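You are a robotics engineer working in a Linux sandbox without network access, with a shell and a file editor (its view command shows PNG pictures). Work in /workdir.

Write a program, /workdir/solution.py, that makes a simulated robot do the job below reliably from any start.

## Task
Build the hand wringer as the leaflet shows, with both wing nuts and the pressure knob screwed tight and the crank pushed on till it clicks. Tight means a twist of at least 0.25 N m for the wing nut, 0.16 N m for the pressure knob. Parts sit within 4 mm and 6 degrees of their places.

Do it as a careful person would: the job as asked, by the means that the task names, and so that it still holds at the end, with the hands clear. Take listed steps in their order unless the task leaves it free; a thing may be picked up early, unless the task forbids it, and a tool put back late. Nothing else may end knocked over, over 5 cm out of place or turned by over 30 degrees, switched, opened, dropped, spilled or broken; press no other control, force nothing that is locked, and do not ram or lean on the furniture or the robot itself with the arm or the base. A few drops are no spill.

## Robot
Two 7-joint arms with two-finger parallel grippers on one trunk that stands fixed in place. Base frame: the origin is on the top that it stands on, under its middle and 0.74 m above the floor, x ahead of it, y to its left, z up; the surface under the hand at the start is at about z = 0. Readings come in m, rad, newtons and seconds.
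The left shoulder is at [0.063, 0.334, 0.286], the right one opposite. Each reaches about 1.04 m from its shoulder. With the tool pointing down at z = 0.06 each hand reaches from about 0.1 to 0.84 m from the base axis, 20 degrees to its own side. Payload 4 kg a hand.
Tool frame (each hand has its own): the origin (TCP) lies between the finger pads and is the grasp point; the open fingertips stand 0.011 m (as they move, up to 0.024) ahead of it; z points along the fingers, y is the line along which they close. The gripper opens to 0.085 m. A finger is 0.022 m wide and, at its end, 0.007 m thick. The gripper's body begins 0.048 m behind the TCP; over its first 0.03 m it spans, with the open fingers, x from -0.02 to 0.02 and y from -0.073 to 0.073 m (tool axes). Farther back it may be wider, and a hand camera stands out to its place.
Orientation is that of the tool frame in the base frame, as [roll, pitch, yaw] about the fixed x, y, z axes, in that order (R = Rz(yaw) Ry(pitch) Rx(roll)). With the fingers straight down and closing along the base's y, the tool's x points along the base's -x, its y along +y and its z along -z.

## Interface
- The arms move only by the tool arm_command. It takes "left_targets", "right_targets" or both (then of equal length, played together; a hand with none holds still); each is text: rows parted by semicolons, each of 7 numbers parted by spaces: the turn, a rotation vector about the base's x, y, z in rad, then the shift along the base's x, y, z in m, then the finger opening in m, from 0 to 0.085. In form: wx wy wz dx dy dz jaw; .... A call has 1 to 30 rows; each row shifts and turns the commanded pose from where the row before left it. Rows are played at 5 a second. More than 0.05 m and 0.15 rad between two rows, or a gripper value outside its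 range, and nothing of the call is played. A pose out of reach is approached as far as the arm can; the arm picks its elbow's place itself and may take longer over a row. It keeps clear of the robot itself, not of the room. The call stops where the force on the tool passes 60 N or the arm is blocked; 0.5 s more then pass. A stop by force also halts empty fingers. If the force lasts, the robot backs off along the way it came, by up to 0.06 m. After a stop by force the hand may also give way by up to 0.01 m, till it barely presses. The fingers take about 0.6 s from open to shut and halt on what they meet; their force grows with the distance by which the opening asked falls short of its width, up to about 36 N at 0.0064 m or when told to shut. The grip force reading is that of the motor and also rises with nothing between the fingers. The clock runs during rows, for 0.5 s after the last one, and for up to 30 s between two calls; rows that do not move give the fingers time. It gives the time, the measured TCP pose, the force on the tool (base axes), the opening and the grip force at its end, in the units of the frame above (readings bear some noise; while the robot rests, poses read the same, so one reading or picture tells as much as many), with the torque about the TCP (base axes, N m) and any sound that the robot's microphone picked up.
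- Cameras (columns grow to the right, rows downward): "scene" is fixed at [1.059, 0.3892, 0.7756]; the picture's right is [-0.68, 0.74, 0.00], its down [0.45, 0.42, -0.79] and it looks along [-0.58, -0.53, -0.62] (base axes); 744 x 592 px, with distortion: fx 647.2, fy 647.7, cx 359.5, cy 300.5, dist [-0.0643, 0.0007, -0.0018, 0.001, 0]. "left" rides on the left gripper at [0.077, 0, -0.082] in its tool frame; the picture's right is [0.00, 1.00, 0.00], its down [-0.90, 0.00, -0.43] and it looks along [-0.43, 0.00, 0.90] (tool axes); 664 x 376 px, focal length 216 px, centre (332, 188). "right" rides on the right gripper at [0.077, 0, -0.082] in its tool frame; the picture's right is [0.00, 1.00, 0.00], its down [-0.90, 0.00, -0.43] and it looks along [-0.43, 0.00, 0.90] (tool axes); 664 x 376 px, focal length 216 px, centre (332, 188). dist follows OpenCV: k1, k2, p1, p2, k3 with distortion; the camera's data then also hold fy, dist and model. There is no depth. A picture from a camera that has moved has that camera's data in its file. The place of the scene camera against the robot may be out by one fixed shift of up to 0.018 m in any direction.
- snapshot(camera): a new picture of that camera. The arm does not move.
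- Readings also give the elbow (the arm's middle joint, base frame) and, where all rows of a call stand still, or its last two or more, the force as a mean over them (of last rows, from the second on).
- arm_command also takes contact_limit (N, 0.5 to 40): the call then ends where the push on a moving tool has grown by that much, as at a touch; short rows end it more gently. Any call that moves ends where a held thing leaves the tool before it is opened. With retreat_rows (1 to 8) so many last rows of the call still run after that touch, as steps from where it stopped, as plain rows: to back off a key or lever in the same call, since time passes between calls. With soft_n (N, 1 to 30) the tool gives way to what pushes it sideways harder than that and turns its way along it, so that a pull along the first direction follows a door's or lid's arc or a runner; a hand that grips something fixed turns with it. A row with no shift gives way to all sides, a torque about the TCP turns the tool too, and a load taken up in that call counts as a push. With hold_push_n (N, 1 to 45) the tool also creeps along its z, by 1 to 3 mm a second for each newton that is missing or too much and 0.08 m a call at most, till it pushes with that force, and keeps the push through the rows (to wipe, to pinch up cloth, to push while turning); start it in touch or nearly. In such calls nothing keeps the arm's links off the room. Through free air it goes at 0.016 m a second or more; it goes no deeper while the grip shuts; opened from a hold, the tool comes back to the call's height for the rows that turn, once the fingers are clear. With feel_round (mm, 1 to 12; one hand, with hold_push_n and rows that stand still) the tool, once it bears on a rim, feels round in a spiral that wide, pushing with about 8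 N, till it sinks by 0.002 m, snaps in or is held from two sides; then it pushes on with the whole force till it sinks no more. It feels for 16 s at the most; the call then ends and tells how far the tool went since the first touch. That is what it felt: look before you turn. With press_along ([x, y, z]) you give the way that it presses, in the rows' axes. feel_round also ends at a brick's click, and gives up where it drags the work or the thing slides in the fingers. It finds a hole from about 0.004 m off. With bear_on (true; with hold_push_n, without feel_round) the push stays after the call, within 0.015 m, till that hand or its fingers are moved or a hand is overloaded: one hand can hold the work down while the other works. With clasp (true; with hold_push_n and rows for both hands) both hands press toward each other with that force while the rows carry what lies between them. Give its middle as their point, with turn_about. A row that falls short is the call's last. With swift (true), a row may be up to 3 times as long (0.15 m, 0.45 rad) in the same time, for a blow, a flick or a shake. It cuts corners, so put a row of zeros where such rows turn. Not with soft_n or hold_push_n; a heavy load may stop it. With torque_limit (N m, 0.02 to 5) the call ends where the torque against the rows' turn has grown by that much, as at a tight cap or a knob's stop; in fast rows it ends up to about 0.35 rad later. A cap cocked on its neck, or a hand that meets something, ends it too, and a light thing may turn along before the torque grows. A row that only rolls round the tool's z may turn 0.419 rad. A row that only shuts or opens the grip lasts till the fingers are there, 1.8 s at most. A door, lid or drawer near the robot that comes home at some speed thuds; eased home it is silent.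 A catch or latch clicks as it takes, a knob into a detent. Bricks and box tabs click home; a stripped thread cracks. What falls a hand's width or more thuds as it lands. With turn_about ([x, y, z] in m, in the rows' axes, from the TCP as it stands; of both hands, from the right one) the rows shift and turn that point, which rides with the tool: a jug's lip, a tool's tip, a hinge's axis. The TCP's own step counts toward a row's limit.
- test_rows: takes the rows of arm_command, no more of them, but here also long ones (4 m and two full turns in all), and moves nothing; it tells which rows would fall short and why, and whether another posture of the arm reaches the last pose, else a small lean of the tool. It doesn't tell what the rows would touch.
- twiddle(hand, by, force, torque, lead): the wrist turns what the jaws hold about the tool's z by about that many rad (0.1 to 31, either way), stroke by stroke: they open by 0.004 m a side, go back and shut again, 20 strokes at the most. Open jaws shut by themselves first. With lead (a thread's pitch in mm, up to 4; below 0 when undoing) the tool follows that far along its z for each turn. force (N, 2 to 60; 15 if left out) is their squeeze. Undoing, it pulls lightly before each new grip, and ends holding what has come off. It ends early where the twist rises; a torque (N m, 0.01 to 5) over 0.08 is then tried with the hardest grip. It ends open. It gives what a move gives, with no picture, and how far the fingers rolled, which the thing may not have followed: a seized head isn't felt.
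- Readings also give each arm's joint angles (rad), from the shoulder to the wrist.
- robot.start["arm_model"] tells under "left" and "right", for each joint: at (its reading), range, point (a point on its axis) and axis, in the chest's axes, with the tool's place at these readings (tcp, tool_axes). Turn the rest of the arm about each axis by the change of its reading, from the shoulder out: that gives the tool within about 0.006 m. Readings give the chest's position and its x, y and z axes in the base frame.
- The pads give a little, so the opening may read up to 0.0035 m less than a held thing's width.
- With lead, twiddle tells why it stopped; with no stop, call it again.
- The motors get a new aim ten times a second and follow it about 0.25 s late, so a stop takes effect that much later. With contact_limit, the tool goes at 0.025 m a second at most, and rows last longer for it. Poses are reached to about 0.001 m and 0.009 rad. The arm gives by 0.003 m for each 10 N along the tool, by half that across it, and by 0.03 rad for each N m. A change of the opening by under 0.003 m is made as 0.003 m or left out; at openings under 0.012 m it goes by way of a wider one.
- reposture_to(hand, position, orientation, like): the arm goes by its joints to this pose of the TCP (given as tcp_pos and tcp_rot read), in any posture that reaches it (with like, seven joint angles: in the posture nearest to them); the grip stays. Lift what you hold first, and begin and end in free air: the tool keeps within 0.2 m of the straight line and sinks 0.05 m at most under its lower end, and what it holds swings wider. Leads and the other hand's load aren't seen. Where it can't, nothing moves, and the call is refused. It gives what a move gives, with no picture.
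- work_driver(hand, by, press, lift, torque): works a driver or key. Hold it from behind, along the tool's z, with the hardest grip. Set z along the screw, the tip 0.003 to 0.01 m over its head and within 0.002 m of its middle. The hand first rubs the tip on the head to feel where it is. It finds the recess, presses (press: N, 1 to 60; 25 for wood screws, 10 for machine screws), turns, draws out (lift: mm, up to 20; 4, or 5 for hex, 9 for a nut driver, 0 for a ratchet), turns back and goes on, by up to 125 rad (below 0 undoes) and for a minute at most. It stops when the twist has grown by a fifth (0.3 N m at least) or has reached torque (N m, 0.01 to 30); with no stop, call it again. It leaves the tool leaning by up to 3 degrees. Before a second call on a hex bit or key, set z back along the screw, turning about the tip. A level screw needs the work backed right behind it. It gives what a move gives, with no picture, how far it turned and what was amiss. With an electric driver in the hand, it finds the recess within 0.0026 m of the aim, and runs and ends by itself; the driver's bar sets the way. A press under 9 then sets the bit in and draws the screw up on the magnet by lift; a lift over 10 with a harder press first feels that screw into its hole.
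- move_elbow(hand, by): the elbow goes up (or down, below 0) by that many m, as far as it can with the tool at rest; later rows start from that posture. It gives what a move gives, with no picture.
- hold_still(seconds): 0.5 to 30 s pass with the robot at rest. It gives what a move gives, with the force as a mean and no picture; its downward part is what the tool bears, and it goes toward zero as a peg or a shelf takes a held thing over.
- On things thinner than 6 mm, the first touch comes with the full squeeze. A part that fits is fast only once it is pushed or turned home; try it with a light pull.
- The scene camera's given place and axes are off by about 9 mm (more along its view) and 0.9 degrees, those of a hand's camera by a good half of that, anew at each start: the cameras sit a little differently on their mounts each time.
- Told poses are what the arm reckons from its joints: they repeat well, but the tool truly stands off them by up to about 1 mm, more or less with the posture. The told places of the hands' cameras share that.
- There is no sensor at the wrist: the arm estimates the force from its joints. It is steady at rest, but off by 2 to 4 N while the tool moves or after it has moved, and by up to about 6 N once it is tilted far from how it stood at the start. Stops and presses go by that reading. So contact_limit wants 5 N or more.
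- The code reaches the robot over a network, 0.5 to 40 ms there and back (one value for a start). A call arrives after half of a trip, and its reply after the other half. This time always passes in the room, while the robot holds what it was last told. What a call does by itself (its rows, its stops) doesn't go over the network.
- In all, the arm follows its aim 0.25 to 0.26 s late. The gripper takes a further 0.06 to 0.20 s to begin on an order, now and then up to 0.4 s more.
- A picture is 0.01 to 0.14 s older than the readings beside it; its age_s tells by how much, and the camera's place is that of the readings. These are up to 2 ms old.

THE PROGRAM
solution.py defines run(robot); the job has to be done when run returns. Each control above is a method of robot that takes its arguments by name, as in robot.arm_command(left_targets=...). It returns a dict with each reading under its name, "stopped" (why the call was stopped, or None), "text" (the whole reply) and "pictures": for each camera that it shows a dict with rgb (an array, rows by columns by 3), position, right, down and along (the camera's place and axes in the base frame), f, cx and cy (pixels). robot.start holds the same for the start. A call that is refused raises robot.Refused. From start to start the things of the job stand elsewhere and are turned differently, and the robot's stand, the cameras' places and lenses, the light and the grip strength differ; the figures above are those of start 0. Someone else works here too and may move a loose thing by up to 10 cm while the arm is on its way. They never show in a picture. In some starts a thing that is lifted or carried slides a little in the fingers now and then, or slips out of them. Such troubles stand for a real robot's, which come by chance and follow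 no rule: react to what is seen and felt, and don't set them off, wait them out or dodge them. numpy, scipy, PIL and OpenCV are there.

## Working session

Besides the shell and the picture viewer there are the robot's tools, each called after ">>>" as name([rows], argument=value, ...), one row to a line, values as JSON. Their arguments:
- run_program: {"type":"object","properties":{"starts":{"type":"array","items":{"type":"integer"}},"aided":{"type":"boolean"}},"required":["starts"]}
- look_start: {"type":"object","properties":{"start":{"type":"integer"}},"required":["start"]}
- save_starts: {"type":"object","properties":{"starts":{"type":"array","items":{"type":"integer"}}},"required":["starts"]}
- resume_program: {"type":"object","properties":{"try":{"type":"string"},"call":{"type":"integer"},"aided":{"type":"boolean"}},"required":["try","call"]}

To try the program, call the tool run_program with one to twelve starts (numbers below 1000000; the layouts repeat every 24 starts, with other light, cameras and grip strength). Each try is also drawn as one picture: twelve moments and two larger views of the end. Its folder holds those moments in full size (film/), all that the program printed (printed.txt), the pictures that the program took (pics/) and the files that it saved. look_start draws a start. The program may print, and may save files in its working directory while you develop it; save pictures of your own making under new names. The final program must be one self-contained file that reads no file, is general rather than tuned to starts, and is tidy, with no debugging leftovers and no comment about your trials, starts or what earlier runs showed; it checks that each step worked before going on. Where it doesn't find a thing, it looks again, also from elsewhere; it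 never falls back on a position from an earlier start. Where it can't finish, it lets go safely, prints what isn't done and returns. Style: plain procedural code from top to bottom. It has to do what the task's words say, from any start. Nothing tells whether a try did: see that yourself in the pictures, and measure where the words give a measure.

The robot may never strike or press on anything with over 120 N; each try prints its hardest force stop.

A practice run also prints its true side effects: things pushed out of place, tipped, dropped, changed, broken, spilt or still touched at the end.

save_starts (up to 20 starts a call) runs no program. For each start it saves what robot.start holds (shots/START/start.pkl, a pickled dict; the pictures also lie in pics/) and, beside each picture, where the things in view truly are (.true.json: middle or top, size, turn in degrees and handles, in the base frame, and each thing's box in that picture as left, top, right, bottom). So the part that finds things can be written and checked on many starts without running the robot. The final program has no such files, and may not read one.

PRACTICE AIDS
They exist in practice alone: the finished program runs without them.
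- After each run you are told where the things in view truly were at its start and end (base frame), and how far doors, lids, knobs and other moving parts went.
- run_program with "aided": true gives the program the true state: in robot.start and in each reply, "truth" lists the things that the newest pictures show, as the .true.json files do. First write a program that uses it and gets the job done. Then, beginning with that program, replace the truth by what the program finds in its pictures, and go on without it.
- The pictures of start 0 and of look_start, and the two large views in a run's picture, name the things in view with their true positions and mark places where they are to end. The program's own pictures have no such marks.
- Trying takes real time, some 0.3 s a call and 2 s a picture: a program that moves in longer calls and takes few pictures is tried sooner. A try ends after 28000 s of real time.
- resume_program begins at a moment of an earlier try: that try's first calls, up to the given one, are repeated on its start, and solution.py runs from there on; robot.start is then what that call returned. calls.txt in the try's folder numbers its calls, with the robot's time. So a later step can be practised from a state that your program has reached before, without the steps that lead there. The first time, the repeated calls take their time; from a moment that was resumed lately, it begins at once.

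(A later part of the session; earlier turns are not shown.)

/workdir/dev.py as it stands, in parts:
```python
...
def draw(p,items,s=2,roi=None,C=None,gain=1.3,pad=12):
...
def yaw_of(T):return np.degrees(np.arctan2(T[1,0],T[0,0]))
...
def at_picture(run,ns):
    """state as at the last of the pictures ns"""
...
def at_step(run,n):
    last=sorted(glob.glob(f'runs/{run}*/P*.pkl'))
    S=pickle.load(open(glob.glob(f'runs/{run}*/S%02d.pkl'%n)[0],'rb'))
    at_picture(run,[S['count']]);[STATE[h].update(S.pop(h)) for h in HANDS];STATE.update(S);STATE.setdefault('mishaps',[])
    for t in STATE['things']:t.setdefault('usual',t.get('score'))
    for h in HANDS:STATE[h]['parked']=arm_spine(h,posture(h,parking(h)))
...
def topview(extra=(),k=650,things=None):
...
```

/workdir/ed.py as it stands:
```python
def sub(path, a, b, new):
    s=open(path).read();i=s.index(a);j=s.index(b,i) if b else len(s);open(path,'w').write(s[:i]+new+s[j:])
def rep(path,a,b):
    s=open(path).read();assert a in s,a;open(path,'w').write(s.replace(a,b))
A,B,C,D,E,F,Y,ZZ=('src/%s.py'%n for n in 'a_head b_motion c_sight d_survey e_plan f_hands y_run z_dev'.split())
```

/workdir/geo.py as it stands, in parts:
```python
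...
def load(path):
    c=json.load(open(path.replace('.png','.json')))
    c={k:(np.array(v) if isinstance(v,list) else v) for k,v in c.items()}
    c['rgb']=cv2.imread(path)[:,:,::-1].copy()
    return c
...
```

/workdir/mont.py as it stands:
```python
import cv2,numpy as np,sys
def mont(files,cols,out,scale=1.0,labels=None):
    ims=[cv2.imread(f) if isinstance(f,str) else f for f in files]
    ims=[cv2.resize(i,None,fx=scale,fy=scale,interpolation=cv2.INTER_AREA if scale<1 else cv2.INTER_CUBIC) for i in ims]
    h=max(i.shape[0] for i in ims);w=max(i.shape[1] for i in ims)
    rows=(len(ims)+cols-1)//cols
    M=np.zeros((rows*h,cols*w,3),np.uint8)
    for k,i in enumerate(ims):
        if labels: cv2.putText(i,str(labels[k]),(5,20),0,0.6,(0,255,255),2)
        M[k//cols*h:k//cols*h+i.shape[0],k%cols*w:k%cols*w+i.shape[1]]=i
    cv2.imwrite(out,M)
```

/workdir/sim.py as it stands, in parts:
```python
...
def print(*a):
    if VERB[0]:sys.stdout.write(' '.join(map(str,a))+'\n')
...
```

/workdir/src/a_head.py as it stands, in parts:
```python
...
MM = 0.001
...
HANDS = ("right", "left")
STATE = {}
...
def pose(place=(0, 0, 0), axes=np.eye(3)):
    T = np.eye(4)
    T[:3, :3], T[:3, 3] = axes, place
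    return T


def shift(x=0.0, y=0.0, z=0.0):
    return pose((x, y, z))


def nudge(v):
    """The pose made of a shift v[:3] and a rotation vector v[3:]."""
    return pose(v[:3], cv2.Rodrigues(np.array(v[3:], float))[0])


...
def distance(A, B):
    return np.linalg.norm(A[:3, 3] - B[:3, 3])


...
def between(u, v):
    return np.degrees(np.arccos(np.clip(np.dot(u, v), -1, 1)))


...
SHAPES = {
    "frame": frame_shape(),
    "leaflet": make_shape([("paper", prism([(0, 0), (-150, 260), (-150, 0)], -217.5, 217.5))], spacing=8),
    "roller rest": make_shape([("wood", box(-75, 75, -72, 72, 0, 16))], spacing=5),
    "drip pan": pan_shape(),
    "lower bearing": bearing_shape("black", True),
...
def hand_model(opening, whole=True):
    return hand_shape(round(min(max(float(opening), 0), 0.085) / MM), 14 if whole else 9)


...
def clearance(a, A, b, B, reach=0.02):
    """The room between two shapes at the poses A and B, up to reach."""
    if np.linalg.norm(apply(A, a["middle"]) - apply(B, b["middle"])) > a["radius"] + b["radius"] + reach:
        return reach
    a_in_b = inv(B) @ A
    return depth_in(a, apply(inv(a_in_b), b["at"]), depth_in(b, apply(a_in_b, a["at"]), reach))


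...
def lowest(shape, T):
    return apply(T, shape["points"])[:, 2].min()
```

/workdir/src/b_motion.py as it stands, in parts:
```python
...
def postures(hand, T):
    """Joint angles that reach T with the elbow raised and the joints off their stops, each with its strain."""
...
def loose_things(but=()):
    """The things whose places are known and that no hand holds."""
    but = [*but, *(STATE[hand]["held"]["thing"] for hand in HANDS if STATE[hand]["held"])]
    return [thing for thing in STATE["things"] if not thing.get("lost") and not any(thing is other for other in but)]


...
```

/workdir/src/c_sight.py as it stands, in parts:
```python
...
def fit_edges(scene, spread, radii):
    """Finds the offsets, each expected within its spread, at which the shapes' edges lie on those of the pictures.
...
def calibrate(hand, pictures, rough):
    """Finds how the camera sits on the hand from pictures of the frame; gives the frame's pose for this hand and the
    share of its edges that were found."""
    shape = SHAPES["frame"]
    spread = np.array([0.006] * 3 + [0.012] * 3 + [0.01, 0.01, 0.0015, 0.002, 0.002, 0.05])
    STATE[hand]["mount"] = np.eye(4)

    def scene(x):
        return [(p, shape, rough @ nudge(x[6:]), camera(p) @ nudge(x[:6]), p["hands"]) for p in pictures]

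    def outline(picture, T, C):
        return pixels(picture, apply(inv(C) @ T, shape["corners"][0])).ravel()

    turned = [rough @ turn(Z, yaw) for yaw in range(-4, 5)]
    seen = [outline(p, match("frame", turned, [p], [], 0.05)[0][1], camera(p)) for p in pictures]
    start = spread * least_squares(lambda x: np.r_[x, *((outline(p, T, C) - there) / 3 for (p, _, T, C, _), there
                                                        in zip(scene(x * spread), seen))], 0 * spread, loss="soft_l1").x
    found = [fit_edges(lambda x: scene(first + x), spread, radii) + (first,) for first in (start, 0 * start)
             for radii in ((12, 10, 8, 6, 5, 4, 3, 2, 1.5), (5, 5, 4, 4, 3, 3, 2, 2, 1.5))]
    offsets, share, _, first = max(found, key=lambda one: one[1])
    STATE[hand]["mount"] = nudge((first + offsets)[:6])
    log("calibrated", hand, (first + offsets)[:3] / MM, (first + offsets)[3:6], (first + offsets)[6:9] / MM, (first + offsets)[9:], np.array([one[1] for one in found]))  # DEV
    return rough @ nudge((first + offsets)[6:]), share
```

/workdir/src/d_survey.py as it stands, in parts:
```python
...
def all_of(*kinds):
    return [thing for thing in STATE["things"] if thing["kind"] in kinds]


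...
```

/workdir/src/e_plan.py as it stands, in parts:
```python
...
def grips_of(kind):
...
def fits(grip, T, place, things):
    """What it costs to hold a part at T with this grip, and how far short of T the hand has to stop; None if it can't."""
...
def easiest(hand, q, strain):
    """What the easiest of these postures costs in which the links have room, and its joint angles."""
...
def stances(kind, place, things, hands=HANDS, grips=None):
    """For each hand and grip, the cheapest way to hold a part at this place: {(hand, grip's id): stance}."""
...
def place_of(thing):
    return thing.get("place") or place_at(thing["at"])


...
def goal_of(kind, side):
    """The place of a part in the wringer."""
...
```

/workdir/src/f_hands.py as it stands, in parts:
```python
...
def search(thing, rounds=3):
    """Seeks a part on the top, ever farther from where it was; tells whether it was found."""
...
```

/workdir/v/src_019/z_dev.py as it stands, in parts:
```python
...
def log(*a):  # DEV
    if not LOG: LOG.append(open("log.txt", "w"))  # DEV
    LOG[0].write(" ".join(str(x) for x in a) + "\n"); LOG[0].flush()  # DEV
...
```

```bash
cd /workdir; cat > e.py <<'E'
from ed import *
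sub(C,'    found = [fit_edges(lambda x: scene(first',None,'''    offsets, share, _ = fit_edges(lambda x: scene(start + x), spread, (8, 6, 5, 4, 3, 3, 2, 2, 1.5))
    offsets += start
    STATE[hand]["mount"] = nudge(offsets[:6])
    log("calibrated", hand, offsets[:3] / MM, offsets[3:6], offsets[6:9] / MM, offsets[9:], share)  # DEV
    return rough @ nudge(offsets[6:]), share
''')
E
python3 e.py; awk '/CHECKPOINT 13/,0' runs/020_start62/log.txt | grep -E "PLAN|plan|gripped|TROUBLE|refound|CHECKPOINT|contact|TRUTH|still|held|left |picture" | grep -v "off \[" | cut -c1-200 | head -90
```

```text
CHECKPOINT 13 calls 709 clock 1570.1 cpu 195
plan pressure knob 16 48
PLAN pressure knob [('right', 0.1, 0.0), ('right', 0.0, 0.0)]  [-1.  0. -0.] [18.338  0.    42.   ] [ 0.442 -0.002  0.017]
route left [array([ 0.308, -0.039,  0.287]), array([0.283, 0.534, 0.36 ])] [0.283 0.534 0.36 ]
picture 132 right cam-aim [ 0.064  0.374 -0.423] cam-tcp [-0.08   0.366 -0.092]
picture 133 right cam-aim [ 0.004 -0.408  0.154] cam-tcp [ 0.091 -0.099  0.22 ]
refound pressure knob 1.81 moved [ 0.289  0.172 -0.344] 0.8 low -0.3
  TRUTH 133 est-true [ 0.062 -1.122 -0.447] yaw -175.3 126.0 tilt 90 true in frame [-71.081 223.577  17.243]
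719 arm_command {'contact_limit': 14} 1595.6 
  gripped pressure knob 34.0 of 34.0 38.5
725 arm_command {'contact_limit': 10} 1604.6 
plan pressure knob 84 48
PLAN pressure knob [('right', 1.3, 0.0), ('right', 1.3, 0.0)]  [-0.707  0.    -0.707] [12.967  0.    54.967] 
picture 134 right cam-aim [ 0.31  -0.366 -0.141] cam-tcp [ 0.125 -0.014 -0.125]
picture 135 right cam-aim [-0.54   0.152 -0.034] cam-tcp [-0.179  0.274  0.078]
refound pressure knob 1.71 moved [ 1.597  1.374 -0.679] 179.8 low -0.5
  TRUTH 135 est-true [ 0.597 -0.626 -0.679] yaw 177.7 45.0 tilt 90 true in frame [184.92  222.806  16.786]
735 arm_command {'contact_limit': 14} 1624.8 
  gripped pressure knob 33.7 of 34.0 39.3
route left [array([0.283, 0.534, 0.41 ]), array([0.291, 0.029, 0.353])] [ 0.339 -0.035  0.193]
picture 136 left cam-aim [ 0.29  -0.538  0.299] cam-tcp [ 0.197 -0.26   0.511]
picture 137 right cam-aim [ 0.131 -0.319 -0.303] cam-tcp [ 0.085  0.251 -0.133]
  registered left [-0.399 -0.347  1.041] [-0.229  0.673  0.89 ] 0.45 [0.658 0.733 1.18 ]
  held pressure knob slid [-0.056 -0.009  0.162] 0.0 0.49
  TRUTH 137 est-true [ 0.988  0.899 -1.343] yaw 95.7 90.0 tilt 0 true in frame [220.106 114.812  66.667]
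751 arm_command {'contact_limit': 12} 1650.6 
  left -2.1 slack 0.003
picture 138 right cam-aim [0.347 0.157 0.534] cam-tcp [ 0.263 -0.156 -0.042]
  TRUTH 138 est-true [  9.178 -22.106  17.522] yaw 95.9 83.0 tilt 75 true in frame [210.998 136.829  17.695]
route left [array([0.27 , 0.057, 0.423]), array([0.283, 0.534, 0.36 ])] [0.283 0.534 0.36 ]
picture 139 right cam-aim [-0.04  -0.032  0.153] cam-tcp [-0.23   0.183  0.053]
picture 140 right cam-aim [ 0.088  0.465 -0.078] cam-tcp [-0.229  0.29  -0.324]
refound pressure knob 1.69 moved [-25.325  74.685 -10.308] 179.8 low 0.1
plan pressure knob 32 48
PLAN pressure knob [('right', 1.3, 0.0), ('right', 1.3, 0.0)] carry [-0.707  0.     0.707] [14.482  0.    -2.482] [ 0.442 -0.002  0.017]
picture 141 right cam-aim [-0.076  0.218 -0.061] cam-tcp [-0.087  0.178 -0.118]
picture 142 right cam-aim [ 0.118  0.476 -0.143] cam-tcp [-0.117  0.042  0.211]
refound pressure knob 1.66 moved [-0.37   0.169 -1.057] 1.6 low -1.0
776 arm_command {'contact_limit': 14} 1726.0 
  gripped pressure knob 7.6 of 8.0 39.0
783 arm_command {'contact_limit': 10} 1742.8 
plan pressure knob 84 48
PLAN pressure knob [('right', 1.3, 0.0), ('right', 1.3, 0.0)]  [ 0.707  0.    -0.707] [-12.967   0.     54.967] 
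picture 143 right cam-aim [ 0.311 -0.46  -0.044] cam-tcp [0.123 0.068 0.093]
picture 144 right cam-aim [-0.194 -0.136 -0.45 ] cam-tcp [-0.135 -0.211  0.155]
refound pressure knob 1.80 moved [-1.163 -2.881 -1.279] 179.8 low -1.1
  TRUTH 144 est-true [-0.163 -0.881 -1.279] yaw 103.6 45.0 tilt 90 true in frame [182.923 218.805  16.788]
797 arm_command {'contact_limit': 14} 1776.7 
  gripped pressure knob 32.8 of 34.0 38.5
route left [array([0.283, 0.534, 0.41 ]), array([0.291, 0.029, 0.353])] [ 0.339 -0.035  0.193]
picture 145 left cam-aim [0.218 0.588 0.728] cam-tcp [0.238 0.128 0.35 ]
picture 146 right cam-aim [ 0.035 -0.405 -0.019] cam-tcp [-0.017 -0.146  0.068]
  registered left [-0.435 -0.476  0.496] [0.268 0.147 0.601] 0.44 [0.664 0.733 1.187]
  held pressure knob slid [ 0.247 -0.116 -5.004] 0.3 0.65
  TRUTH 146 est-true [-0.655 -2.082 -0.688] yaw -84.1 -69.0 tilt 0 true in frame [220.098 114.814  62.667]
route left [array([ 0.339, -0.035,  0.193]), array([ 0.34 , -0.034,  0.193])] [ 0.34  -0.034  0.193]
picture 147 left cam-aim [ 0.279 -0.093  0.851] cam-tcp [-0.021  0.091  0.212]
picture 148 right cam-aim [-0.203  0.101 -0.154] cam-tcp [-0.029  0.301  0.447]
  registered left [ 0.067 -0.419  0.353] [0.145 0.939 0.956] 0.41 [0.687 0.75  1.217]
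  held pressure knob slid [ 0.198 -0.047 -0.028] 0.1 0.64
  TRUTH 148 est-true [-0.326 -3.109 -1.331] yaw -84.1 -69.0 tilt 0 true in frame [220.106 116.811  67.668]
817 arm_command {'contact_limit': 12} 1805.1 
  left -1.9 slack 0.003
picture 149 right cam-aim [-0.395 -0.073 -0.213] cam-tcp [-0.213  0.068  0.14 ]
plan pressure knob 64 8
PLAN pressure knob [('right', 0.1, 0.0), ('right', 0.1, 0.0)] screw [ 0.  0. -1.] [ 0.     0.    56.338] 
route left [array([0.233, 0.028, 0.423]), array([0.283, 0.534, 0.36 ])] [0.283 0.534 0.36 ]
picture 150 right cam-aim [-0.277 -0.055  0.568] cam-tcp [-0.029  0.389  0.328]
picture 151 right cam-aim [ 0.122  0.089 -0.357] cam-tcp [ 0.439  0.25  -0.148]
  still [ 1.196 -0.148  1.247] 0.16
refound pressure knob 1.63 moved [-31.618  70.42  -14.817] 170.1 low -0.6
  TRUTH 151 est-true [ 0.749 -0.746 -0.558] yaw -0.2 112.0 tilt 180 true in frame [187.967 185.805  24.762]
plan pressure knob 32 8
PLAN pressure knob [('right', 1.3, 0.0), ('right', 1.3, 0.0)] carry [-0.707  0.     0.707] [14.482  0.    -2.482] [ 0.442 -0.002  0.017]
picture 152 right cam-aim [0.532 0.108 0.016] cam-tcp [0.205 0.266 0.196]
picture 153 right cam-aim [-0.285 -0.368 -0.643] cam-tcp [ 0.039  0.298 -0.098]
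refound pressure knob 1.79 moved [ 0.129 -0.55  -0.286] 1.2 low -1.0
  TRUTH 153 est-true [ 0.878 -1.296 -0.845] yaw -1.1 112.0 tilt 180 true in frame [187.967 185.805  24.762]
836 arm_command {'contact_limit': 14} 1849.1 
  gripped pressure knob 7.6 of 8.0 38.9
843 arm_command {'contact_limit': 10} 1861.6 
plan pressure knob 84 8
PLAN pressure knob [('right', 0.0, 0.0), ('right', 0.0, 0.0)]  [-1.  0. -0.] [18.338  0.    42.   ] [ 0.435 -0.02   0.017]
picture 154 right cam-aim [-0.06   0.949  0.428] cam-tcp [0.059 0.436 0.254]
picture 155 right cam-aim [-0.43  -0.071  0.099] cam-tcp [-0.322 -0.14   0.097]
refound pressure knob 1.69 moved [-0.23  -1.982 -0.985] 179.9 low -0.9
  TRUTH 155 est-true [-0.23  -0.982 -0.985] yaw 31.0 44.0 tilt 90 true in frame [183.922 219.806  16.786]
854 arm_command {'contact_limit': 14} 1886.6 
  gripped pressure knob 32.8 of 34.0 38.7
860 arm_command {'contact_limit': 10} 1895.6 
```

```bash
cd /workdir; awk '/^751 /,/^picture 139/' runs/020_start62/log.txt | cut -c1-200| head -24;  awk '/^817 /,/^picture 150/' runs/020_start62/log.txt | cut -c1-200 | head -24; cat > t16.py <<'E'
exec(open('dev.py').read())
ims=[]
for ns in ([136,137],[137,138],[147,148],[148,149],[150,151]):
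    P=at_picture('020_start62',ns)
    ts=all_of('pressure knob','rack')
    ims+=[cv2.resize(draw(p,[(t['kind'],t['at']) for t in ts],3,'auto',pad=25),(440,400)) for p in (P if ns[0] in(136,147,150) else P[1:])]
cv2.imwrite('v/a.png',np.vstack([np.hstack(ims[:4]),np.hstack(ims[4:])]))
E
python3 t16.py
```

```text
751 arm_command {'contact_limit': 12} 1650.6 
    right off [ 0.063 -0.142 -0.137] 0.3 q [ 0.799  1.051 -0.019  1.25   0.583  1.447 -2.543] F [-0.4 -1.   0.6] T [0.29 0.11 0.02] w 33.7
  left -2.1 slack 0.003
752 arm_command {} 1651.5 
    right off [ 0.063 -0.142 -0.137] 0.3 q [ 0.799  1.051 -0.019  1.25   0.583  1.447 -2.541] F [-0.5 -1.   0.9] T [0.29 0.09 0.05] w 48.4
753 arm_command {} 1652.9 
    right off [0.085 0.313 0.576] 0.4 q [ 0.85   1.042 -0.021  1.1    0.55   1.604 -2.494] F [-1.2 -1.1  0. ] T [ 0.24 -0.03  0.13] w 48.4
754 snapshot {'camera': 'right'} None 
picture 138 right cam-aim [0.347 0.157 0.534] cam-tcp [ 0.263 -0.156 -0.042]
  registered right [-1.654  0.486  0.233] [-0.474 -1.531  0.327] 0.30 [0.528 0.439 0.477]
    fit [ 0.127 -0.106  0.046] [0.046 0.025 0.013] 0.20 [0.336 0.42  0.908]
    fit [-0.141 -0.281 31.669] [-1.272 12.992  0.007] 0.22 [0.493 0.688 1.081]
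    fit [ 0.473  0.022 22.122] [-1.531 13.471  0.095] 0.22 [0.518 0.667 1.109]
    fit [ 0.474 -0.244 -0.242] [-1.356 13.13   0.068] 0.18 [0.52  0.689 1.642]
    fit [-0.637  0.602 26.808] [-1.379 13.168 -0.028] 0.24 [0.518 0.693 1.077]
  TRUTH 138 est-true [  9.178 -22.106  17.522] yaw 95.9 83.0 tilt 75 true in frame [210.998 136.829  17.695]
  seated pressure knob [-0.097 -0.107  0.046] 0.1 0.20
route left [array([0.27 , 0.057, 0.423]), array([0.283, 0.534, 0.36 ])] [0.283 0.534 0.36 ]
755 arm_command {} 1655.5 
    left off [0.123 0.22  0.588] 0.2 q [ 1.546 -0.394 -0.056  2.218  1.012  1.012  1.628] F [-3.1 -1.1  0.5] T [ 0.2  -0.13  0.06] w 72.4
756 reposture_to {'hand': 'left'} 1658.7 
    left off [ 0.346 -0.462  0.259] 0.0 q [ 0.782 -0.278 -0.009  2.049  0.675  1.147  0.834] F [-2.2 -0.3  0.1] T [-0.07 -0.28 -0.07] w 72.4
757 reposture_to {'hand': 'left'} 1661.7 
    left off [ 0.168  0.009 -0.784] 0.1 q [ 0.026 -0.143  0.007  1.878  0.34   1.3    0.005] F [-2.   0.4 -0.5] T [ 0.09 -0.39 -0.07] w 72.4
817 arm_command {'contact_limit': 12} 1805.1 
    right off [-0.03  -0.754  0.087] 0.2 q [0.815 1.045 0.009 1.243 0.564 1.447 0.614] F [-0.8 -0.6  0.9] T [ 0.28 -0.04  0.07] w 32.8
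  left -1.9 slack 0.003
818 arm_command {} 1806.0 
    right off [-0.13  -0.754  0.087] 0.2 q [0.815 1.045 0.009 1.243 0.564 1.447 0.614] F [-0.9 -0.5  1. ] T [ 0.28 -0.03  0.08] w 48.8
819 arm_command {} 1807.5 
    right off [-0.182 -0.141 -0.353] 0.1 q [ 0.862  1.04  -0.003  1.089  0.538  1.607  0.658] F [-1.1 -1.9  0. ] T [ 0.24 -0.11  0.15] w 48.8
820 snapshot {'camera': 'right'} None 
picture 149 right cam-aim [-0.395 -0.073 -0.213] cam-tcp [-0.213  0.068  0.14 ]
  registered right [ 1.758 -0.093  0.107] [0.079 0.688 0.375] 0.35 [0.329 0.384 1.042]
    fit [ 0.657  0.425 -0.836] [-0.159  0.089  0.002] 0.26 [0.377 0.895 0.461]
    fit [ 0.316 -0.167  3.783] [-1.536 13.028  0.02 ] 0.38 [0.411 1.435 0.625]
    fit [0.19  0.144 0.629] [-1.644 13.156  0.034] 0.37 [0.422 1.474 0.646]
    fit [ 1.573 -0.286  2.662] [-0.758  7.116  0.001] 0.37 [0.372 1.514 0.618]
    fit [ 1.093 -0.156 18.33 ] [-1.391 13.005  0.005] 0.29 [0.279 1.593 0.585]
  seated pressure knob [ 0.285 -5.375  4.435] 13.1 0.38
plan pressure knob 64 8
PLAN pressure knob [('right', 0.1, 0.0), ('right', 0.1, 0.0)] screw [ 0.  0. -1.] [ 0.     0.    56.338] 
route left [array([0.233, 0.028, 0.423]), array([0.283, 0.534, 0.36 ])] [0.283 0.534 0.36 ]
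821 arm_command {} 1811.7 
    left off [ 0.127 -0.076  0.939] 0.2 q [ 1.606 -0.297 -0.164  2.159  1.004  1.121  1.499] F [-2.6  0.7  0.4] T [0.01 0.01 0.  ] w 72.4
822 reposture_to {'hand': 'left'} 1815.2 
    left off [ 0.451 -0.33  -0.247] 0.2 q [ 0.801 -0.209 -0.098  2.011  0.667  1.216  0.754] F [-1.4  1.8 -0.7] T [-0.33 -0.36 -0.15] w 72.4
823 reposture_to {'hand': 'left'} 1818.2 
```

View /workdir/v/a.png

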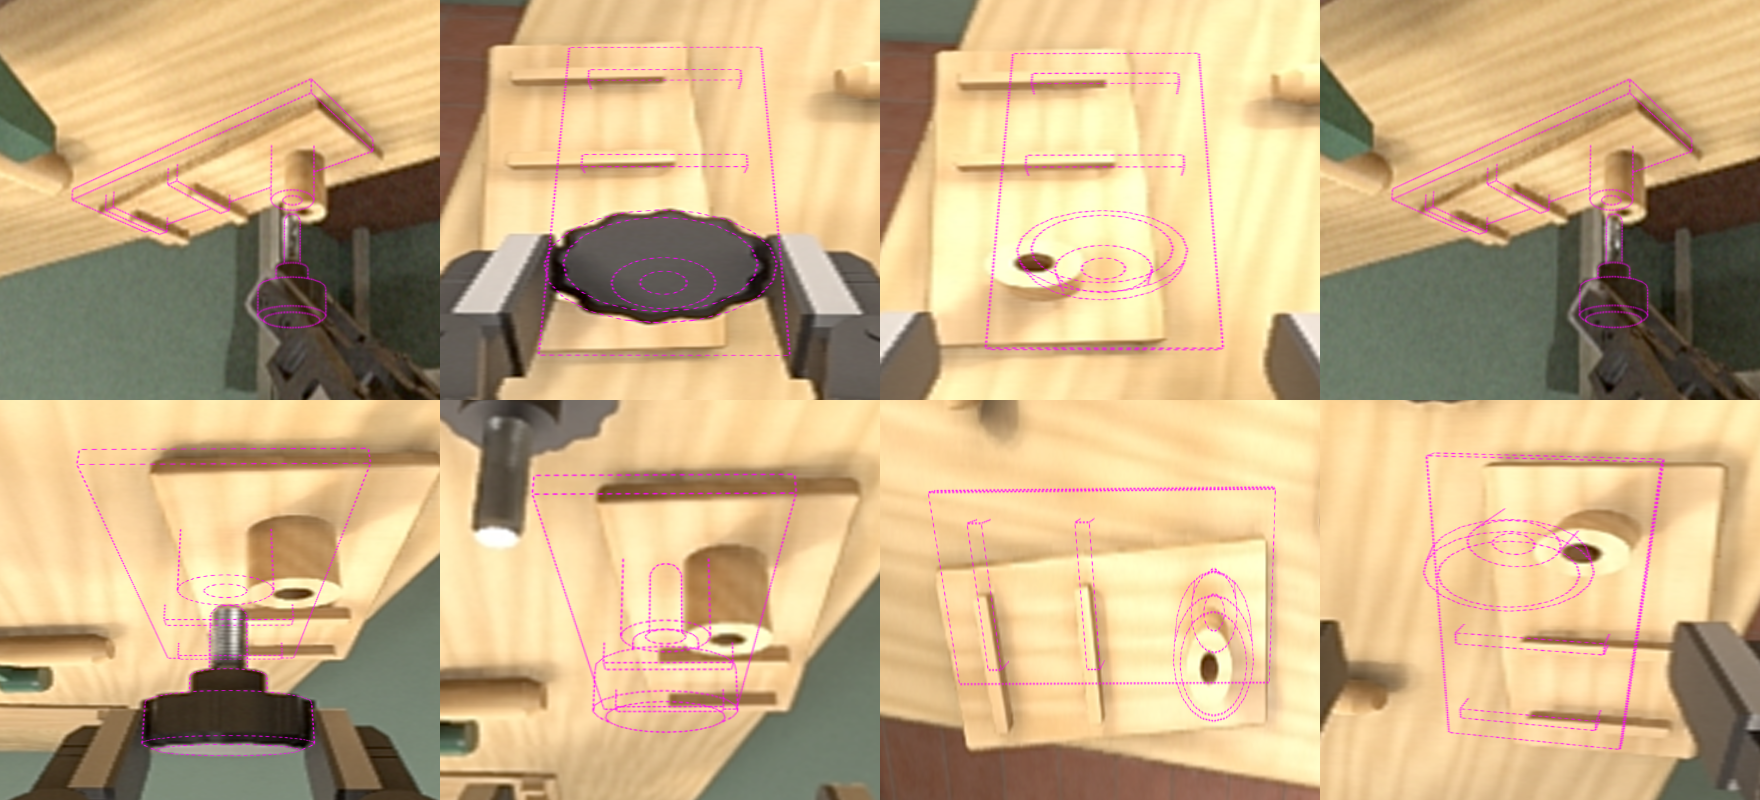

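```bash
cd /workdir; python3 - <<'E'
import pickle,glob,numpy as np
last={}
for f in sorted(glob.glob('runs/020_start62/P*.pkl')):
    d=pickle.load(open(f,'rb'))
    for t in d['truth'] or []:
        c=np.array(t.get('centre',t.get('top')))
        n=t['name']
        if not any(k in n for k in('rack','washer','stand','rest','tray','block','holder')):continue
        key=n
        seen=last.setdefault(key,[])
        if not any(np.linalg.norm(c-s)<.003 for s in seen):seen.append(c);print(f[-8:-4],n,c,t.get('yaw'))
print(sorted({t['name'] for t in pickle.load(open('runs/020_start62/P005.pkl','rb'))['truth']}))
E
grep -n -E "TROUBLE|CHECKPOINT|refound (washer|top|leaf)" runs/020_start62/log.txt | cut -c1-140
```

```text
P000 wringer washer [ 0.508 -0.244  0.017] 96.0
P000 wringer washer [ 0.502 -0.191  0.017] 96.0
P078 wringer washer [ 0.517 -0.245  0.017] 96.0
P078 wringer washer [ 0.533 -0.192  0.017] 112.0
P086 wringer washer [ 0.521 -0.245  0.017] 98.0
P086 wringer washer [ 0.536 -0.192  0.017] 114.0
P106 wringer washer [ 0.294 -0.352  0.205] -40.0
P108 wringer washer [ 0.294 -0.351  0.178] -38.0
P112 wringer washer [ 0.257 -0.128  0.204] -38.0
P114 wringer washer [ 0.256 -0.128  0.178] -32.0
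['drip pan', 'feed board', 'leaf spring', 'lower bearing', 'lower roller', 'pressure knob', 'top bar', 'upper bearing', 'upper roller', 'wing nut', 'wringer crank', 'wringer washer']
332:CHECKPOINT 0 calls 46 clock 110.2 cpu 63
384:refound leaf spring 1.64 moved [0.071 0.383 0.604] 179.4 low 0.4
554:CHECKPOINT 1 calls 101 clock 268.5 cpu 81
708:CHECKPOINT 2 calls 148 clock 366.3 cpu 102
812:CHECKPOINT 3 calls 179 clock 439.8 cpu 113
914:CHECKPOINT 4 calls 209 clock 500.8 cpu 119
1012:CHECKPOINT 5 calls 237 clock 556.6 cpu 125
1114:CHECKPOINT 6 calls 267 clock 623.3 cpu 132
1214:CHECKPOINT 7 calls 296 clock 680.7 cpu 141
1252:refound leaf spring 1.85 moved [ 0.098  0.19  -1.019] 180.0 low -0.7
1266:TROUBLE the leaf spring slipped out of the fingers
1287:refound leaf spring 1.89 moved [ -0.367   0.717 -40.539] 0.4 low -0.2
1310:refound leaf spring 2.02 moved [ 0.39   0.133 -0.301] 180.0 low -0.6
1372:CHECKPOINT 8 calls 342 clock 783.0 cpu 152
1400:refound top bar 2.34 moved [-0.288 -0.09  -0.239] 180.0 low -0.4
1416:TROUBLE the top bar slipped out of the fingers
1483:refound top bar 1.64 moved [ 187.588  -38.445 -250.892] 169.8 low 0.0
1512:refound top bar 1.47 moved [-7.098  1.55   0.265] 176.7 low 0.3
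1531:refound washer 1.92 moved [30.979 -1.536 -0.236] 0.9 low 15.4
1543:refound washer 1.90 moved [ 8.451 -0.373 -0.379] 1.0 low 15.1
1593:refound top bar 1.46 moved [ 3.816 -3.329 -0.137] 1.2 low 0.2
1805:CHECKPOINT 9 calls 447 clock 957.4 cpu 179
1835:refound washer 2.02 moved [ 4.404 -0.256  0.269] 2.1 low 15.5
1899:CHECKPOINT 10 calls 474 clock 1002.5 cpu 182
1929:refound washer 2.00 moved [ 2.579  0.382 -0.056] 2.1 low 15.3
1993:CHECKPOINT 11 calls 501 clock 1054.0 cpu 185
2235:CHECKPOINT 12 calls 593 clock 1278.2 cpu 188
2563:CHECKPOINT 13 calls 709 clock 1570.1 cpu 195
3485:CHECKPOINT 14 calls 988 clock 2150.2 cpu 276
3615:CHECKPOINT 15 calls 1027 clock 2222.3 cpu 282
3881:CHECKPOINT 16 calls 1108 clock 2352.3 cpu 296
```

```bash
cd /workdir; grep -H -c "slipped" runs/*/log.txt | grep -v ":0"; cat > t16.py <<'E'
exec(open('dev.py').read())
ims=[]
for r in ('020_start67','020_start70','020_start71','020_start64'):
    at_step(r,3);im=topview(k=560)
    uv=lambda P:np.c_[(P[:,1]+1.0)*560,(P[:,0]+0.15)*560]
    ims.append(im)
cv2.imwrite('v/a.png',np.vstack([np.hstack(ims[:2]),np.hstack(ims[2:])]))
E
python3 t16.py
```

```text
runs/010_start0/log.txt:2
runs/011_start0/log.txt:1
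runs/020_start56/log.txt:1
runs/020_start62/log.txt:2
```

View /workdir/v/a.png

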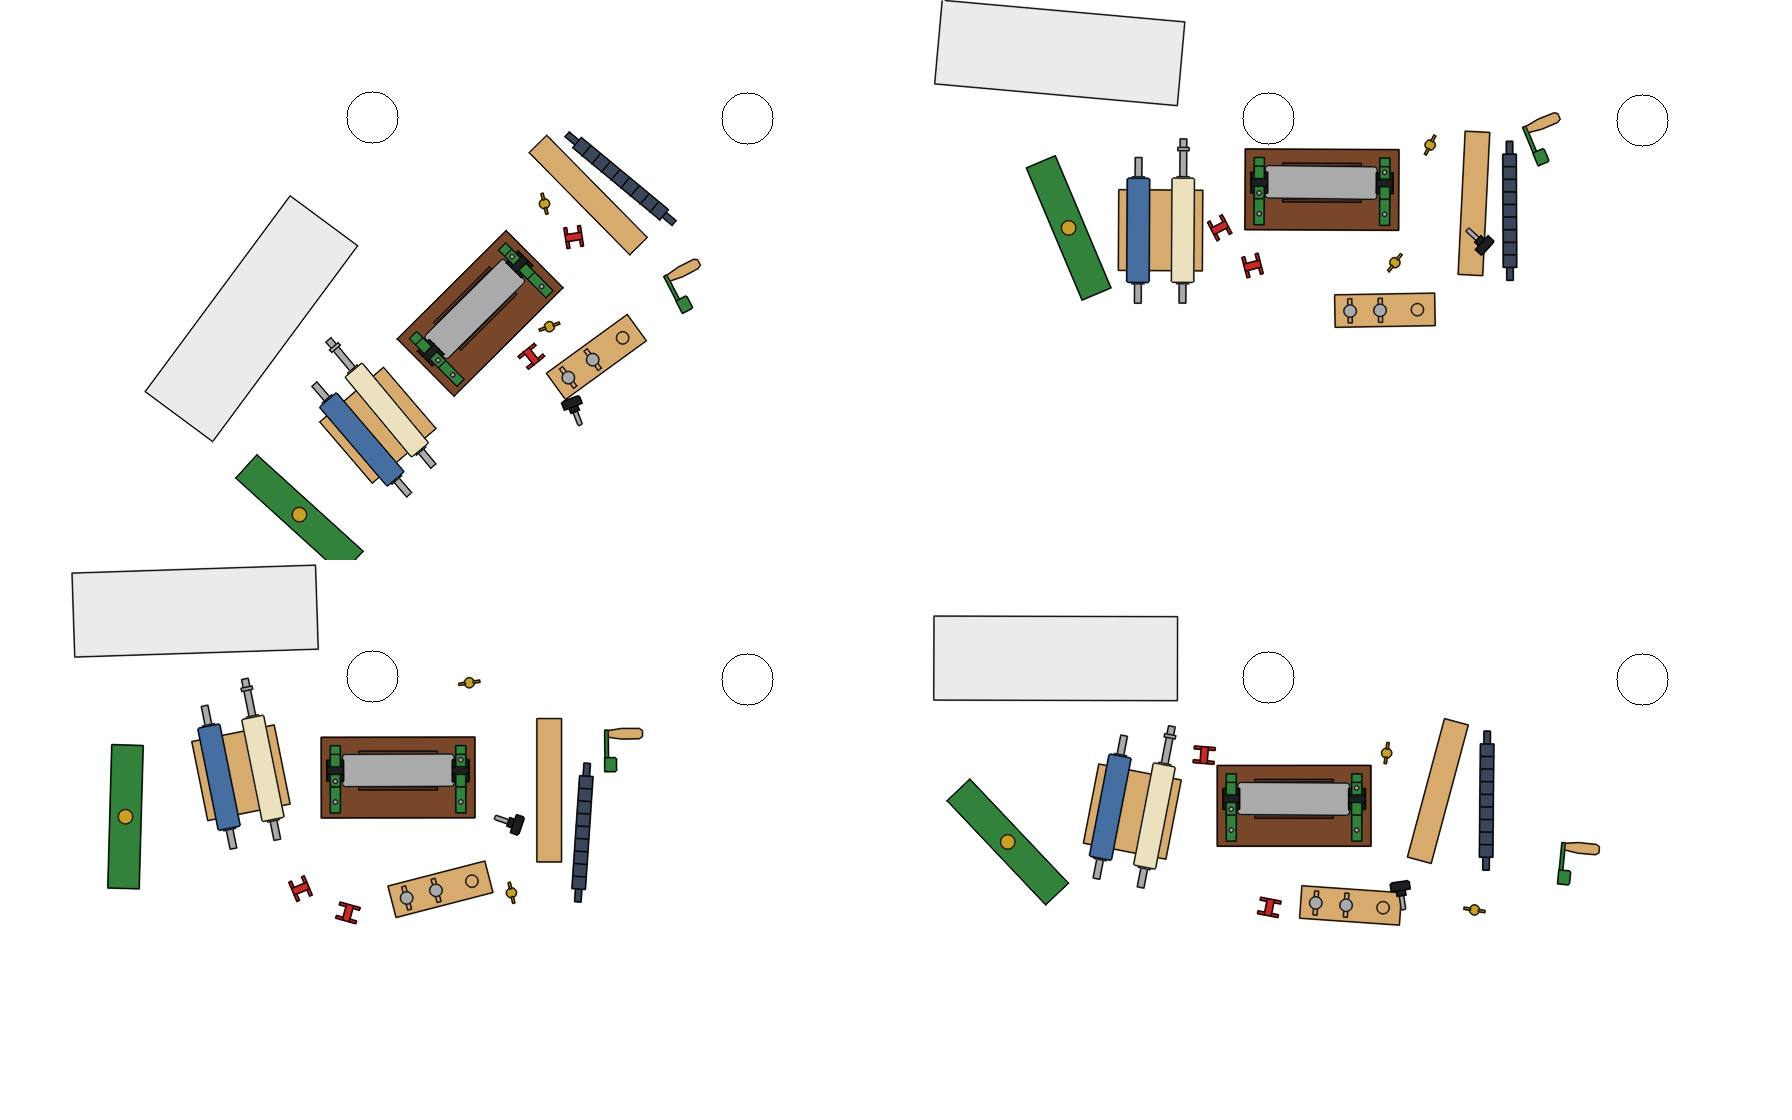

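```bash
cd /workdir; for r in 67 70 71; do awk '/CHECKPOINT 3/,0' runs/020_start$r/log.txt | grep -E "^plan|PLAN|TROUBLE" | head -5; done; cat > t20.py <<'E'
exec(open('dev.py').read())
from collections import Counter
for r in sys.argv[1:]:
    at_step(r,3);t=all_of('lower roller')[0];th=loose_things([t]);g=goal_of('lower roller',0)
    for name,pl in(('start',place_of(t)),('goal',g)):
        S=stances('lower roller',pl,th)
        print(r,name,Counter((h,round(between(s['grip']['at'][:3,2],-Z)*np.sign(s['grip']['at'][1,2])),s['grip']['use']) for (h,_),s in S.items()))
        why=Counter()
        for grip in grips_of('lower roller'):
            if name=='goal' and grip['use']:continue
            end=pl['at']@grip['at']
            for h in HANDS:
                q,st=postures(h,end)
                w='unreach' if not len(q) else 'back' if not len(postures(h,end@shift(z=-.06))[0]) else 'rise' if not len(postures(h,pose(pl['rise']*Z)@end)[0]) else 'fits' if not fits(grip,pl['at'],pl,th) else 'links' if easiest(h,q,st)[1] is None else 'ok'
                why[h,w]+=1
        print('   ',dict(why))
E
python3 t20.py 020_start67 020_start70 020_start71
```

```text
plan lower roller 0 68
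plan lower roller 44 22
plan lower roller 34 26
020_start67 start Counter()
    {('right', 'fits'): 152, ('left', 'unreach'): 176, ('right', 'unreach'): 14, ('right', 'back'): 10}
020_start67 goal Counter({('right', 0, ''): 12, ('left', 0, ''): 12, ('right', -15, ''): 10, ('left', -15, ''): 10, ('right', 15, ''): 10, ('left', 15, ''): 8, ('right', 30, ''): 2, ('right', -30, ''): 2, ('left', -30, ''): 2})
    {('right', 'ok'): 36, ('left', 'ok'): 32, ('right', 'fits'): 88, ('left', 'fits'): 50, ('left', 'unreach'): 34, ('left', 'back'): 8}
020_start70 start Counter({('right', 15, ''): 20, ('right', 0, ''): 12, ('right', 15, 'carry'): 8, ('right', 0, 'carry'): 4})
    {('right', 'ok'): 44, ('left', 'unreach'): 176, ('right', 'unreach'): 84, ('right', 'fits'): 48}
020_start70 goal Counter({('left', -15, ''): 10, ('left', 0, ''): 8, ('right', -30, ''): 2, ('left', -30, ''): 2})
    {('right', 'unreach'): 90, ('left', 'ok'): 20, ('left', 'fits'): 52, ('left', 'links'): 14, ('right', 'fits'): 32, ('left', 'unreach'): 34, ('left', 'back'): 4, ('right', 'ok'): 2}
020_start71 start Counter({('right', 0, ''): 16, ('right', 15, ''): 10, ('right', 15, 'carry'): 4, ('right', 0, 'carry'): 4})
    {('right', 'ok'): 34, ('left', 'unreach'): 176, ('right', 'unreach'): 72, ('right', 'fits'): 70}
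020_start71 goal Counter({('left', 0, ''): 12, ('left', -15, ''): 10, ('right', -30, ''): 2, ('left', -30, ''): 2})
    {('right', 'unreach'): 86, ('left', 'ok'): 24, ('left', 'fits'): 46, ('left', 'unreach'): 46, ('right', 'fits'): 36, ('left', 'back'): 8, ('right', 'ok'): 2}
```

```bash
cd /workdir; cat > t21.py <<'E'
exec(open('dev.py').read())
at_step('020_start67',3);t=all_of('lower roller')[0];th=loose_things([t])
for o in all_of('lower roller','upper roller','roller rest'):print(o['kind'],o['at'][:3,3],yaw_of(o['at']),o.get('score'))
d=pickle.load(open('runs/020_start67/P005.pkl','rb'))
for x in d['truth']:
    if 'roller' in x['name']:print(x)
for grip in grips_of('lower roller')[:4]:
    H=t['at']@grip['at'];print(grip['opening'],lowest(hand_model(grip['opening']),H),[(o['kind'],round(clearance(hand_model(grip['opening']),H,SHAPES[o['kind']],o['at'])*1000,1)) for o in all_of('upper roller','roller rest')])
for r in sorted(glob.glob('runs/020_*')+glob.glob('runs/019_*')):
    at_step(r[5:],0);print(r[5:],[round(o['at'][2,3]*1000,1) for o in all_of('lower roller','upper roller')],round(distance(*[o['at'] for o in all_of('lower roller','upper roller')])*1000,1),end='; ')
E
python3 t21.py; grep -E "found .*roller|judge lower roller" runs/020_start67/log.txt | head -20
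```

```text
lower roller [ 0.581 -0.31   0.02 ] 129.7295995108181 1.3250607904939675
upper roller [ 0.634 -0.355  0.026] -49.45426050147361 1.2868910532582483
roller rest [ 0.609 -0.326  0.   ] 130.58622545060317 None
{'name': 'lower roller', 'centre': [0.569, -0.307, 0.026], 'size': [0.04, 0.04, 0.294], 'yaw': 131.0, 'tilt': 90, 'foot_top_z': [0.005, 0.047]}
{'name': 'upper roller', 'centre': [0.634, -0.356, 0.026], 'size': [0.04, 0.04, 0.26], 'yaw': 131.0, 'tilt': 90, 'foot_top_z': [0.005, 0.047]}
0.054 0.015401022105553712 [('upper roller', np.float64(7.8)), ('roller rest', np.float64(-0.6))]
0.054 0.015401022105553712 [('upper roller', np.float64(7.8)), ('roller rest', np.float64(-0.6))]
0.047 0.014120541926344977 [('upper roller', np.float64(11.3)), ('roller rest', np.float64(-1.9))]
0.047 0.014120541926344977 [('upper roller', np.float64(11.3)), ('roller rest', np.float64(-1.9))]
019_start48 [np.float64(25.9), np.float64(25.9)] 80.3; 019_start49 [np.float64(26.1), np.float64(26.3)] 79.7; 019_start50 [np.float64(26.3), np.float64(25.4)] 79.9; 019_start51 [np.float64(26.0), np.float64(26.1)] 80.0; 019_start52 [np.float64(25.5), np.float64(26.0)] 80.8; 019_start53 [np.float64(25.5), np.float64(25.7)] 80.1; 019_start54 [np.float64(25.7), np.float64(26.1)] 80.0; 019_start55 [np.float64(25.7), np.float64(25.2)] 80.4; 020_start56 [np.float64(26.0), np.float64(25.9)] 80.5; 020_start57 [np.float64(26.2), np.float64(26.2)] 79.9; 020_start58 [np.float64(25.8), np.float64(25.8)] 80.2; 020_start59 [np.float64(26.4), np.float64(26.5)] 79.7; 020_start60 [np.float64(25.9), np.float64(26.3)] 81.5; 020_start61 [np.float64(25.5), np.float64(25.9)] 79.9; 020_start62 [np.float64(25.9), np.float64(25.7)] 79.7; 020_start64 [np.float64(25.9), np.float64(25.7)] 80.4; 020_start66 [np.float64(25.8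), np.float64(25.8)] 80.4; 020_start67 [np.float64(25.8), np.float64(25.9)] 80.0; 020_start70 [np.float64(26.1), np.float64(25.9)] 79.8; 020_start71 [np.float64(25.8), np.float64(25.8)] 80.0;     judge lower roller [ 0.57  -0.306  0.026] [0. 0. 1.] 131 score 1.78 share 0.86
    judge lower roller [ 0.571 -0.306  0.021] [0. 0. 1.] 131 score 1.53 share 0.63
    judge lower roller [ 0.57  -0.306  0.026] [-0. -0.  1.] -49 score 1.26 share 0.55
    judge lower roller [ 0.571 -0.307  0.02 ] [-0. -0.  1.] -49 score 1.12 share 0.41
    judge lower roller [ 0.595 -0.285  0.026] [-0. -0.  1.] -49 score 1.60 share 0.75
    judge lower roller [ 0.596 -0.285  0.02 ] [-0.    -0.001  1.   ] -50 score 1.42 share 0.57
    judge lower roller [ 0.585 -0.293  0.026] [0. 0. 1.] 131 score 1.18 share 0.54
    judge lower roller [ 0.586 -0.294  0.02 ] [0.    0.001 1.   ] 130 score 1.06 share 0.43
    judge lower roller [ 0.565 -0.312  0.02 ] [0. 0. 1.] 130 score 1.27 share 0.48
    judge lower roller [ 0.565 -0.311  0.026] [ 0. -0.  1.] 131 score 1.42 share 0.62
    judge lower roller [ 0.562 -0.314  0.02 ] [-0.  0.  1.] -49 score 0.92 share 0.39
    judge lower roller [ 0.562 -0.313  0.026] [-0.  0.  1.] -49 score 1.04 share 0.50
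  found lower roller [ 0.57  -0.306  0.026] 1.78
  found lower roller [ 0.595 -0.285  0.026] 1.60
  found upper roller [ 0.635 -0.356  0.026] 1.57
  found lower roller [ 0.565 -0.311  0.026] 1.42
  found upper roller [ 0.626 -0.364  0.026] 1.11
  found upper roller [ 0.646 -0.347  0.026] 1.07
    judge lower roller [ 0.561 -0.314  0.02 ] [0. 0. 1.] 135 score 0.88 share 0.32
    judge lower roller [ 0.566 -0.299  0.026] [0. 0. 1.] 134 score 0.93 share 0.38
```

```bash
cd /workdir; for r in 56 62; do grep -n -B32 "TROUBLE.*slipped" runs/020_start$r/log.txt | grep -v -E "judge|sweep|fit \[" | grep -E "arm_command|reposture|gripped|TROUBLE|route|slid|snapshot" | cut -c1-260 | tail -22; echo; done; grep -H -E "held .* slid" runs/019*/log.txt runs/020*/log.txt | python3 -c "
import sys,re,numpy as np
for l in sys.stdin:
    v=np.array(re.search(r'\[(.*?)\]',l).group(1).split(),float)
    if np.linalg.norm(v)>2.5:print(l[5:16],l.split('held')[1].strip())
"; grep -E "gripped|refound|PLAN" runs/020_start67/log.txt | cut -c1-150
```

```text
353-53 arm_command {} 146.6 
355-  gripped drip pan 57.9 of 57.6 44.0
356-54 arm_command {} 147.8 
358-route right [array([0.345, 0.166, 0.118]), array([ 0.325, -0.275,  0.252])] [ 0.325 -0.275  0.202]
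359-55 arm_command {} 148.8 
361-56 reposture_to {'hand': 'right'} 153.1 
363-57 arm_command {} 154.1 
365-route left [array([0.283, 0.534, 0.36 ]), array([ 0.388, -0.18 ,  0.289])] [ 0.388 -0.18   0.289]
366-58 reposture_to {'hand': 'left'} 156.4 
368-59 reposture_to {'hand': 'left'} 158.6 
370-60 snapshot {'camera': 'left'} None 
372-61 snapshot {'camera': 'right'} None 
381-  held drip pan slid [ 0.038 -2.53  -1.717] 1.9 0.79
383-62 arm_command {} 160.1 stopped in row 1 (right hand): the held thing left the tool; the commanded pose is now the measured one NOTE heard: thud
385:TROUBLE the drip pan slipped out of the fingers

1254-309 arm_command {} 725.6 
1256-310 arm_command {'contact_limit': 14} 727.5 
1258-311 arm_command {} 728.6 
1260-  gripped leaf spring 23.9 of 24.0 38.5
1261-312 arm_command {} 729.8 
1263-route right [array([0.345, 0.103, 0.073]), array([ 0.276, -0.241,  0.256])] [ 0.276 -0.241  0.206]
1264-313 reposture_to {'hand': 'right'} 730.4 stopped (right hand): the held thing left the tool; the commanded pose is now the measured one
1266:TROUBLE the leaf spring slipped out of the fingers
1385-347 snapshot {'camera': 'right'} None 
1387-348 arm_command {} 795.8 
1389-route right [array([ 0.35 , -0.677,  0.17 ]), array([ 0.348, -0.696,  0.082])] [ 0.348 -0.696  0.082]
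1390-349 reposture_to {'hand': 'right'} 801.0 
1392-350 snapshot {'camera': 'right'} None 
1402-351 arm_command {} 802.5 
1404-352 arm_command {'contact_limit': 14} 804.4 
1406-353 arm_command {} 805.6 
1408-  gripped top bar 56.0 of 56.0 38.7
1409-354 arm_command {} 806.7 
1411-route right [array([ 0.348, -0.696,  0.062]), array([ 0.276, -0.241,  0.273])] [ 0.276 -0.241  0.223]
1412-355 reposture_to {'hand': 'right'} 809.1 
1414-356 reposture_to {'hand': 'right'} 811.4 stopped (right hand): the held thing left the tool; the commanded pose is now the measured one
1416:TROUBLE the top bar slipped out of the fingers

019_start49 upper roller slid [ 0.113  4.398 -8.055] 3.1 0.74
019_start49 leaf spring slid [ 0.098 -0.01  -4.834] 0.3 0.75
019_start51 drip pan slid [-0.009 -4.082  0.713] 0.6 0.75
019_start53 crank slid [ 0.905  4.002 -0.052] 1.8 0.64
020_start56 drip pan slid [ 0.038 -2.53  -1.717] 1.9 0.79
020_start57 drip pan slid [-0.145 -4.641  1.386] 0.8 0.74
020_start58 drip pan slid [-0.548 -3.397  0.565] 0.7 0.75
020_start60 drip pan slid [ 0.015  0.397 -3.188] 0.6 0.64
020_start60 lower bearing slid [ 4.666 -0.688 -4.853] 0.3 0.46
020_start60 lower bearing slid [-3.047 -0.878  2.987] 4.3 0.55
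020_start60 lower bearing slid [5.663 0.023 3.353] 4.2 0.35
020_start60 lower bearing slid [7.536 0.78  9.39 ] 32.1 0.30
020_start60 lower bearing slid [11.173  0.531 -0.212] 19.9 0.39
020_start61 drip pan slid [-0.128 -3.044  0.957] 0.3 0.72
020_start62 top bar slid [-1.279 -0.45   5.849] 3.0 0.38
020_start62 pressure knob slid [ 0.247 -0.116 -5.004] 0.3 0.65
020_start62 feed board slid [ 0.009  2.887 -0.331] 0.5 0.83
PLAN drip pan [('right', 1.0, 0.0), ('right', 0.0, 0.0)]  [ 0.  0. -1.] [ 0.    25.    28.568] 
refound drip pan 1.68 moved [ 2.474  0.248 -0.853] 178.1 low -1.3
  gripped drip pan 58.0 of 57.6 31.4
PLAN lower bearing [('right', 0.0, 0.0), ('right', 2.4, 0.028)]  [ 0.  0. -1.] [ 6.     0.    35.743] 
refound lower bearing 1.97 moved [ 0.756 -0.549 -2.124] 1.2 low -1.1
  gripped lower bearing 11.2 of 29.6 0.1
refound pressure knob 1.58 moved [-0.047 -0.475  0.487] 0.4 low 0.2
refound upper bearing 2.38 moved [-0.025 -0.154 -0.583] 0.4 low -1.0
refound washer 1.91 moved [ 0.331 -0.356 -0.126] 1.3 low 15.4
refound lower bearing 2.02 moved [-0.847 -0.962 -0.487] 0.9 low -0.8
refound lower roller 1.33 moved [ -1.345 -14.338  -5.723] 0.9 low 0.1
refound wing nut 2.49 moved [ 0.048 -0.28   0.059] 0.4 low -0.1
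refound washer 1.77 moved [ 0.148 -0.635  0.356] 1.6 low 15.6
refound upper roller 1.29 moved [-0.625  1.628  0.059] 179.9 low 5.9
PLAN lower bearing [('right', 0.0, 0.0), ('right', 2.4, 0.028)]  [ 0.  0. -1.] [ 6.     0.    35.743] 
refound lower bearing 1.91 moved [-48.439 -20.663   0.831] 1.4 low -0.4
PLAN lower bearing [('right', 0.0, 0.0), ('right', 2.4, 0.028)]  [ 0.  0. -1.] [ 6.     0.    35.743] 
refound lower bearing 1.95 moved [0.06  0.048 0.138] 1.2 low -0.4
  gripped lower bearing 29.6 of 29.6 31.5
PLAN lower bearing [('right', 0.0, 0.0), ('right', 2.4, 0.028)]  [ 0.  0. -1.] [ 6.     0.    35.743] 
refound lower bearing 1.90 moved [-0.128  0.588 -0.126] 0.7 low -0.8
  gripped lower bearing 29.6 of 29.6 31.7
```

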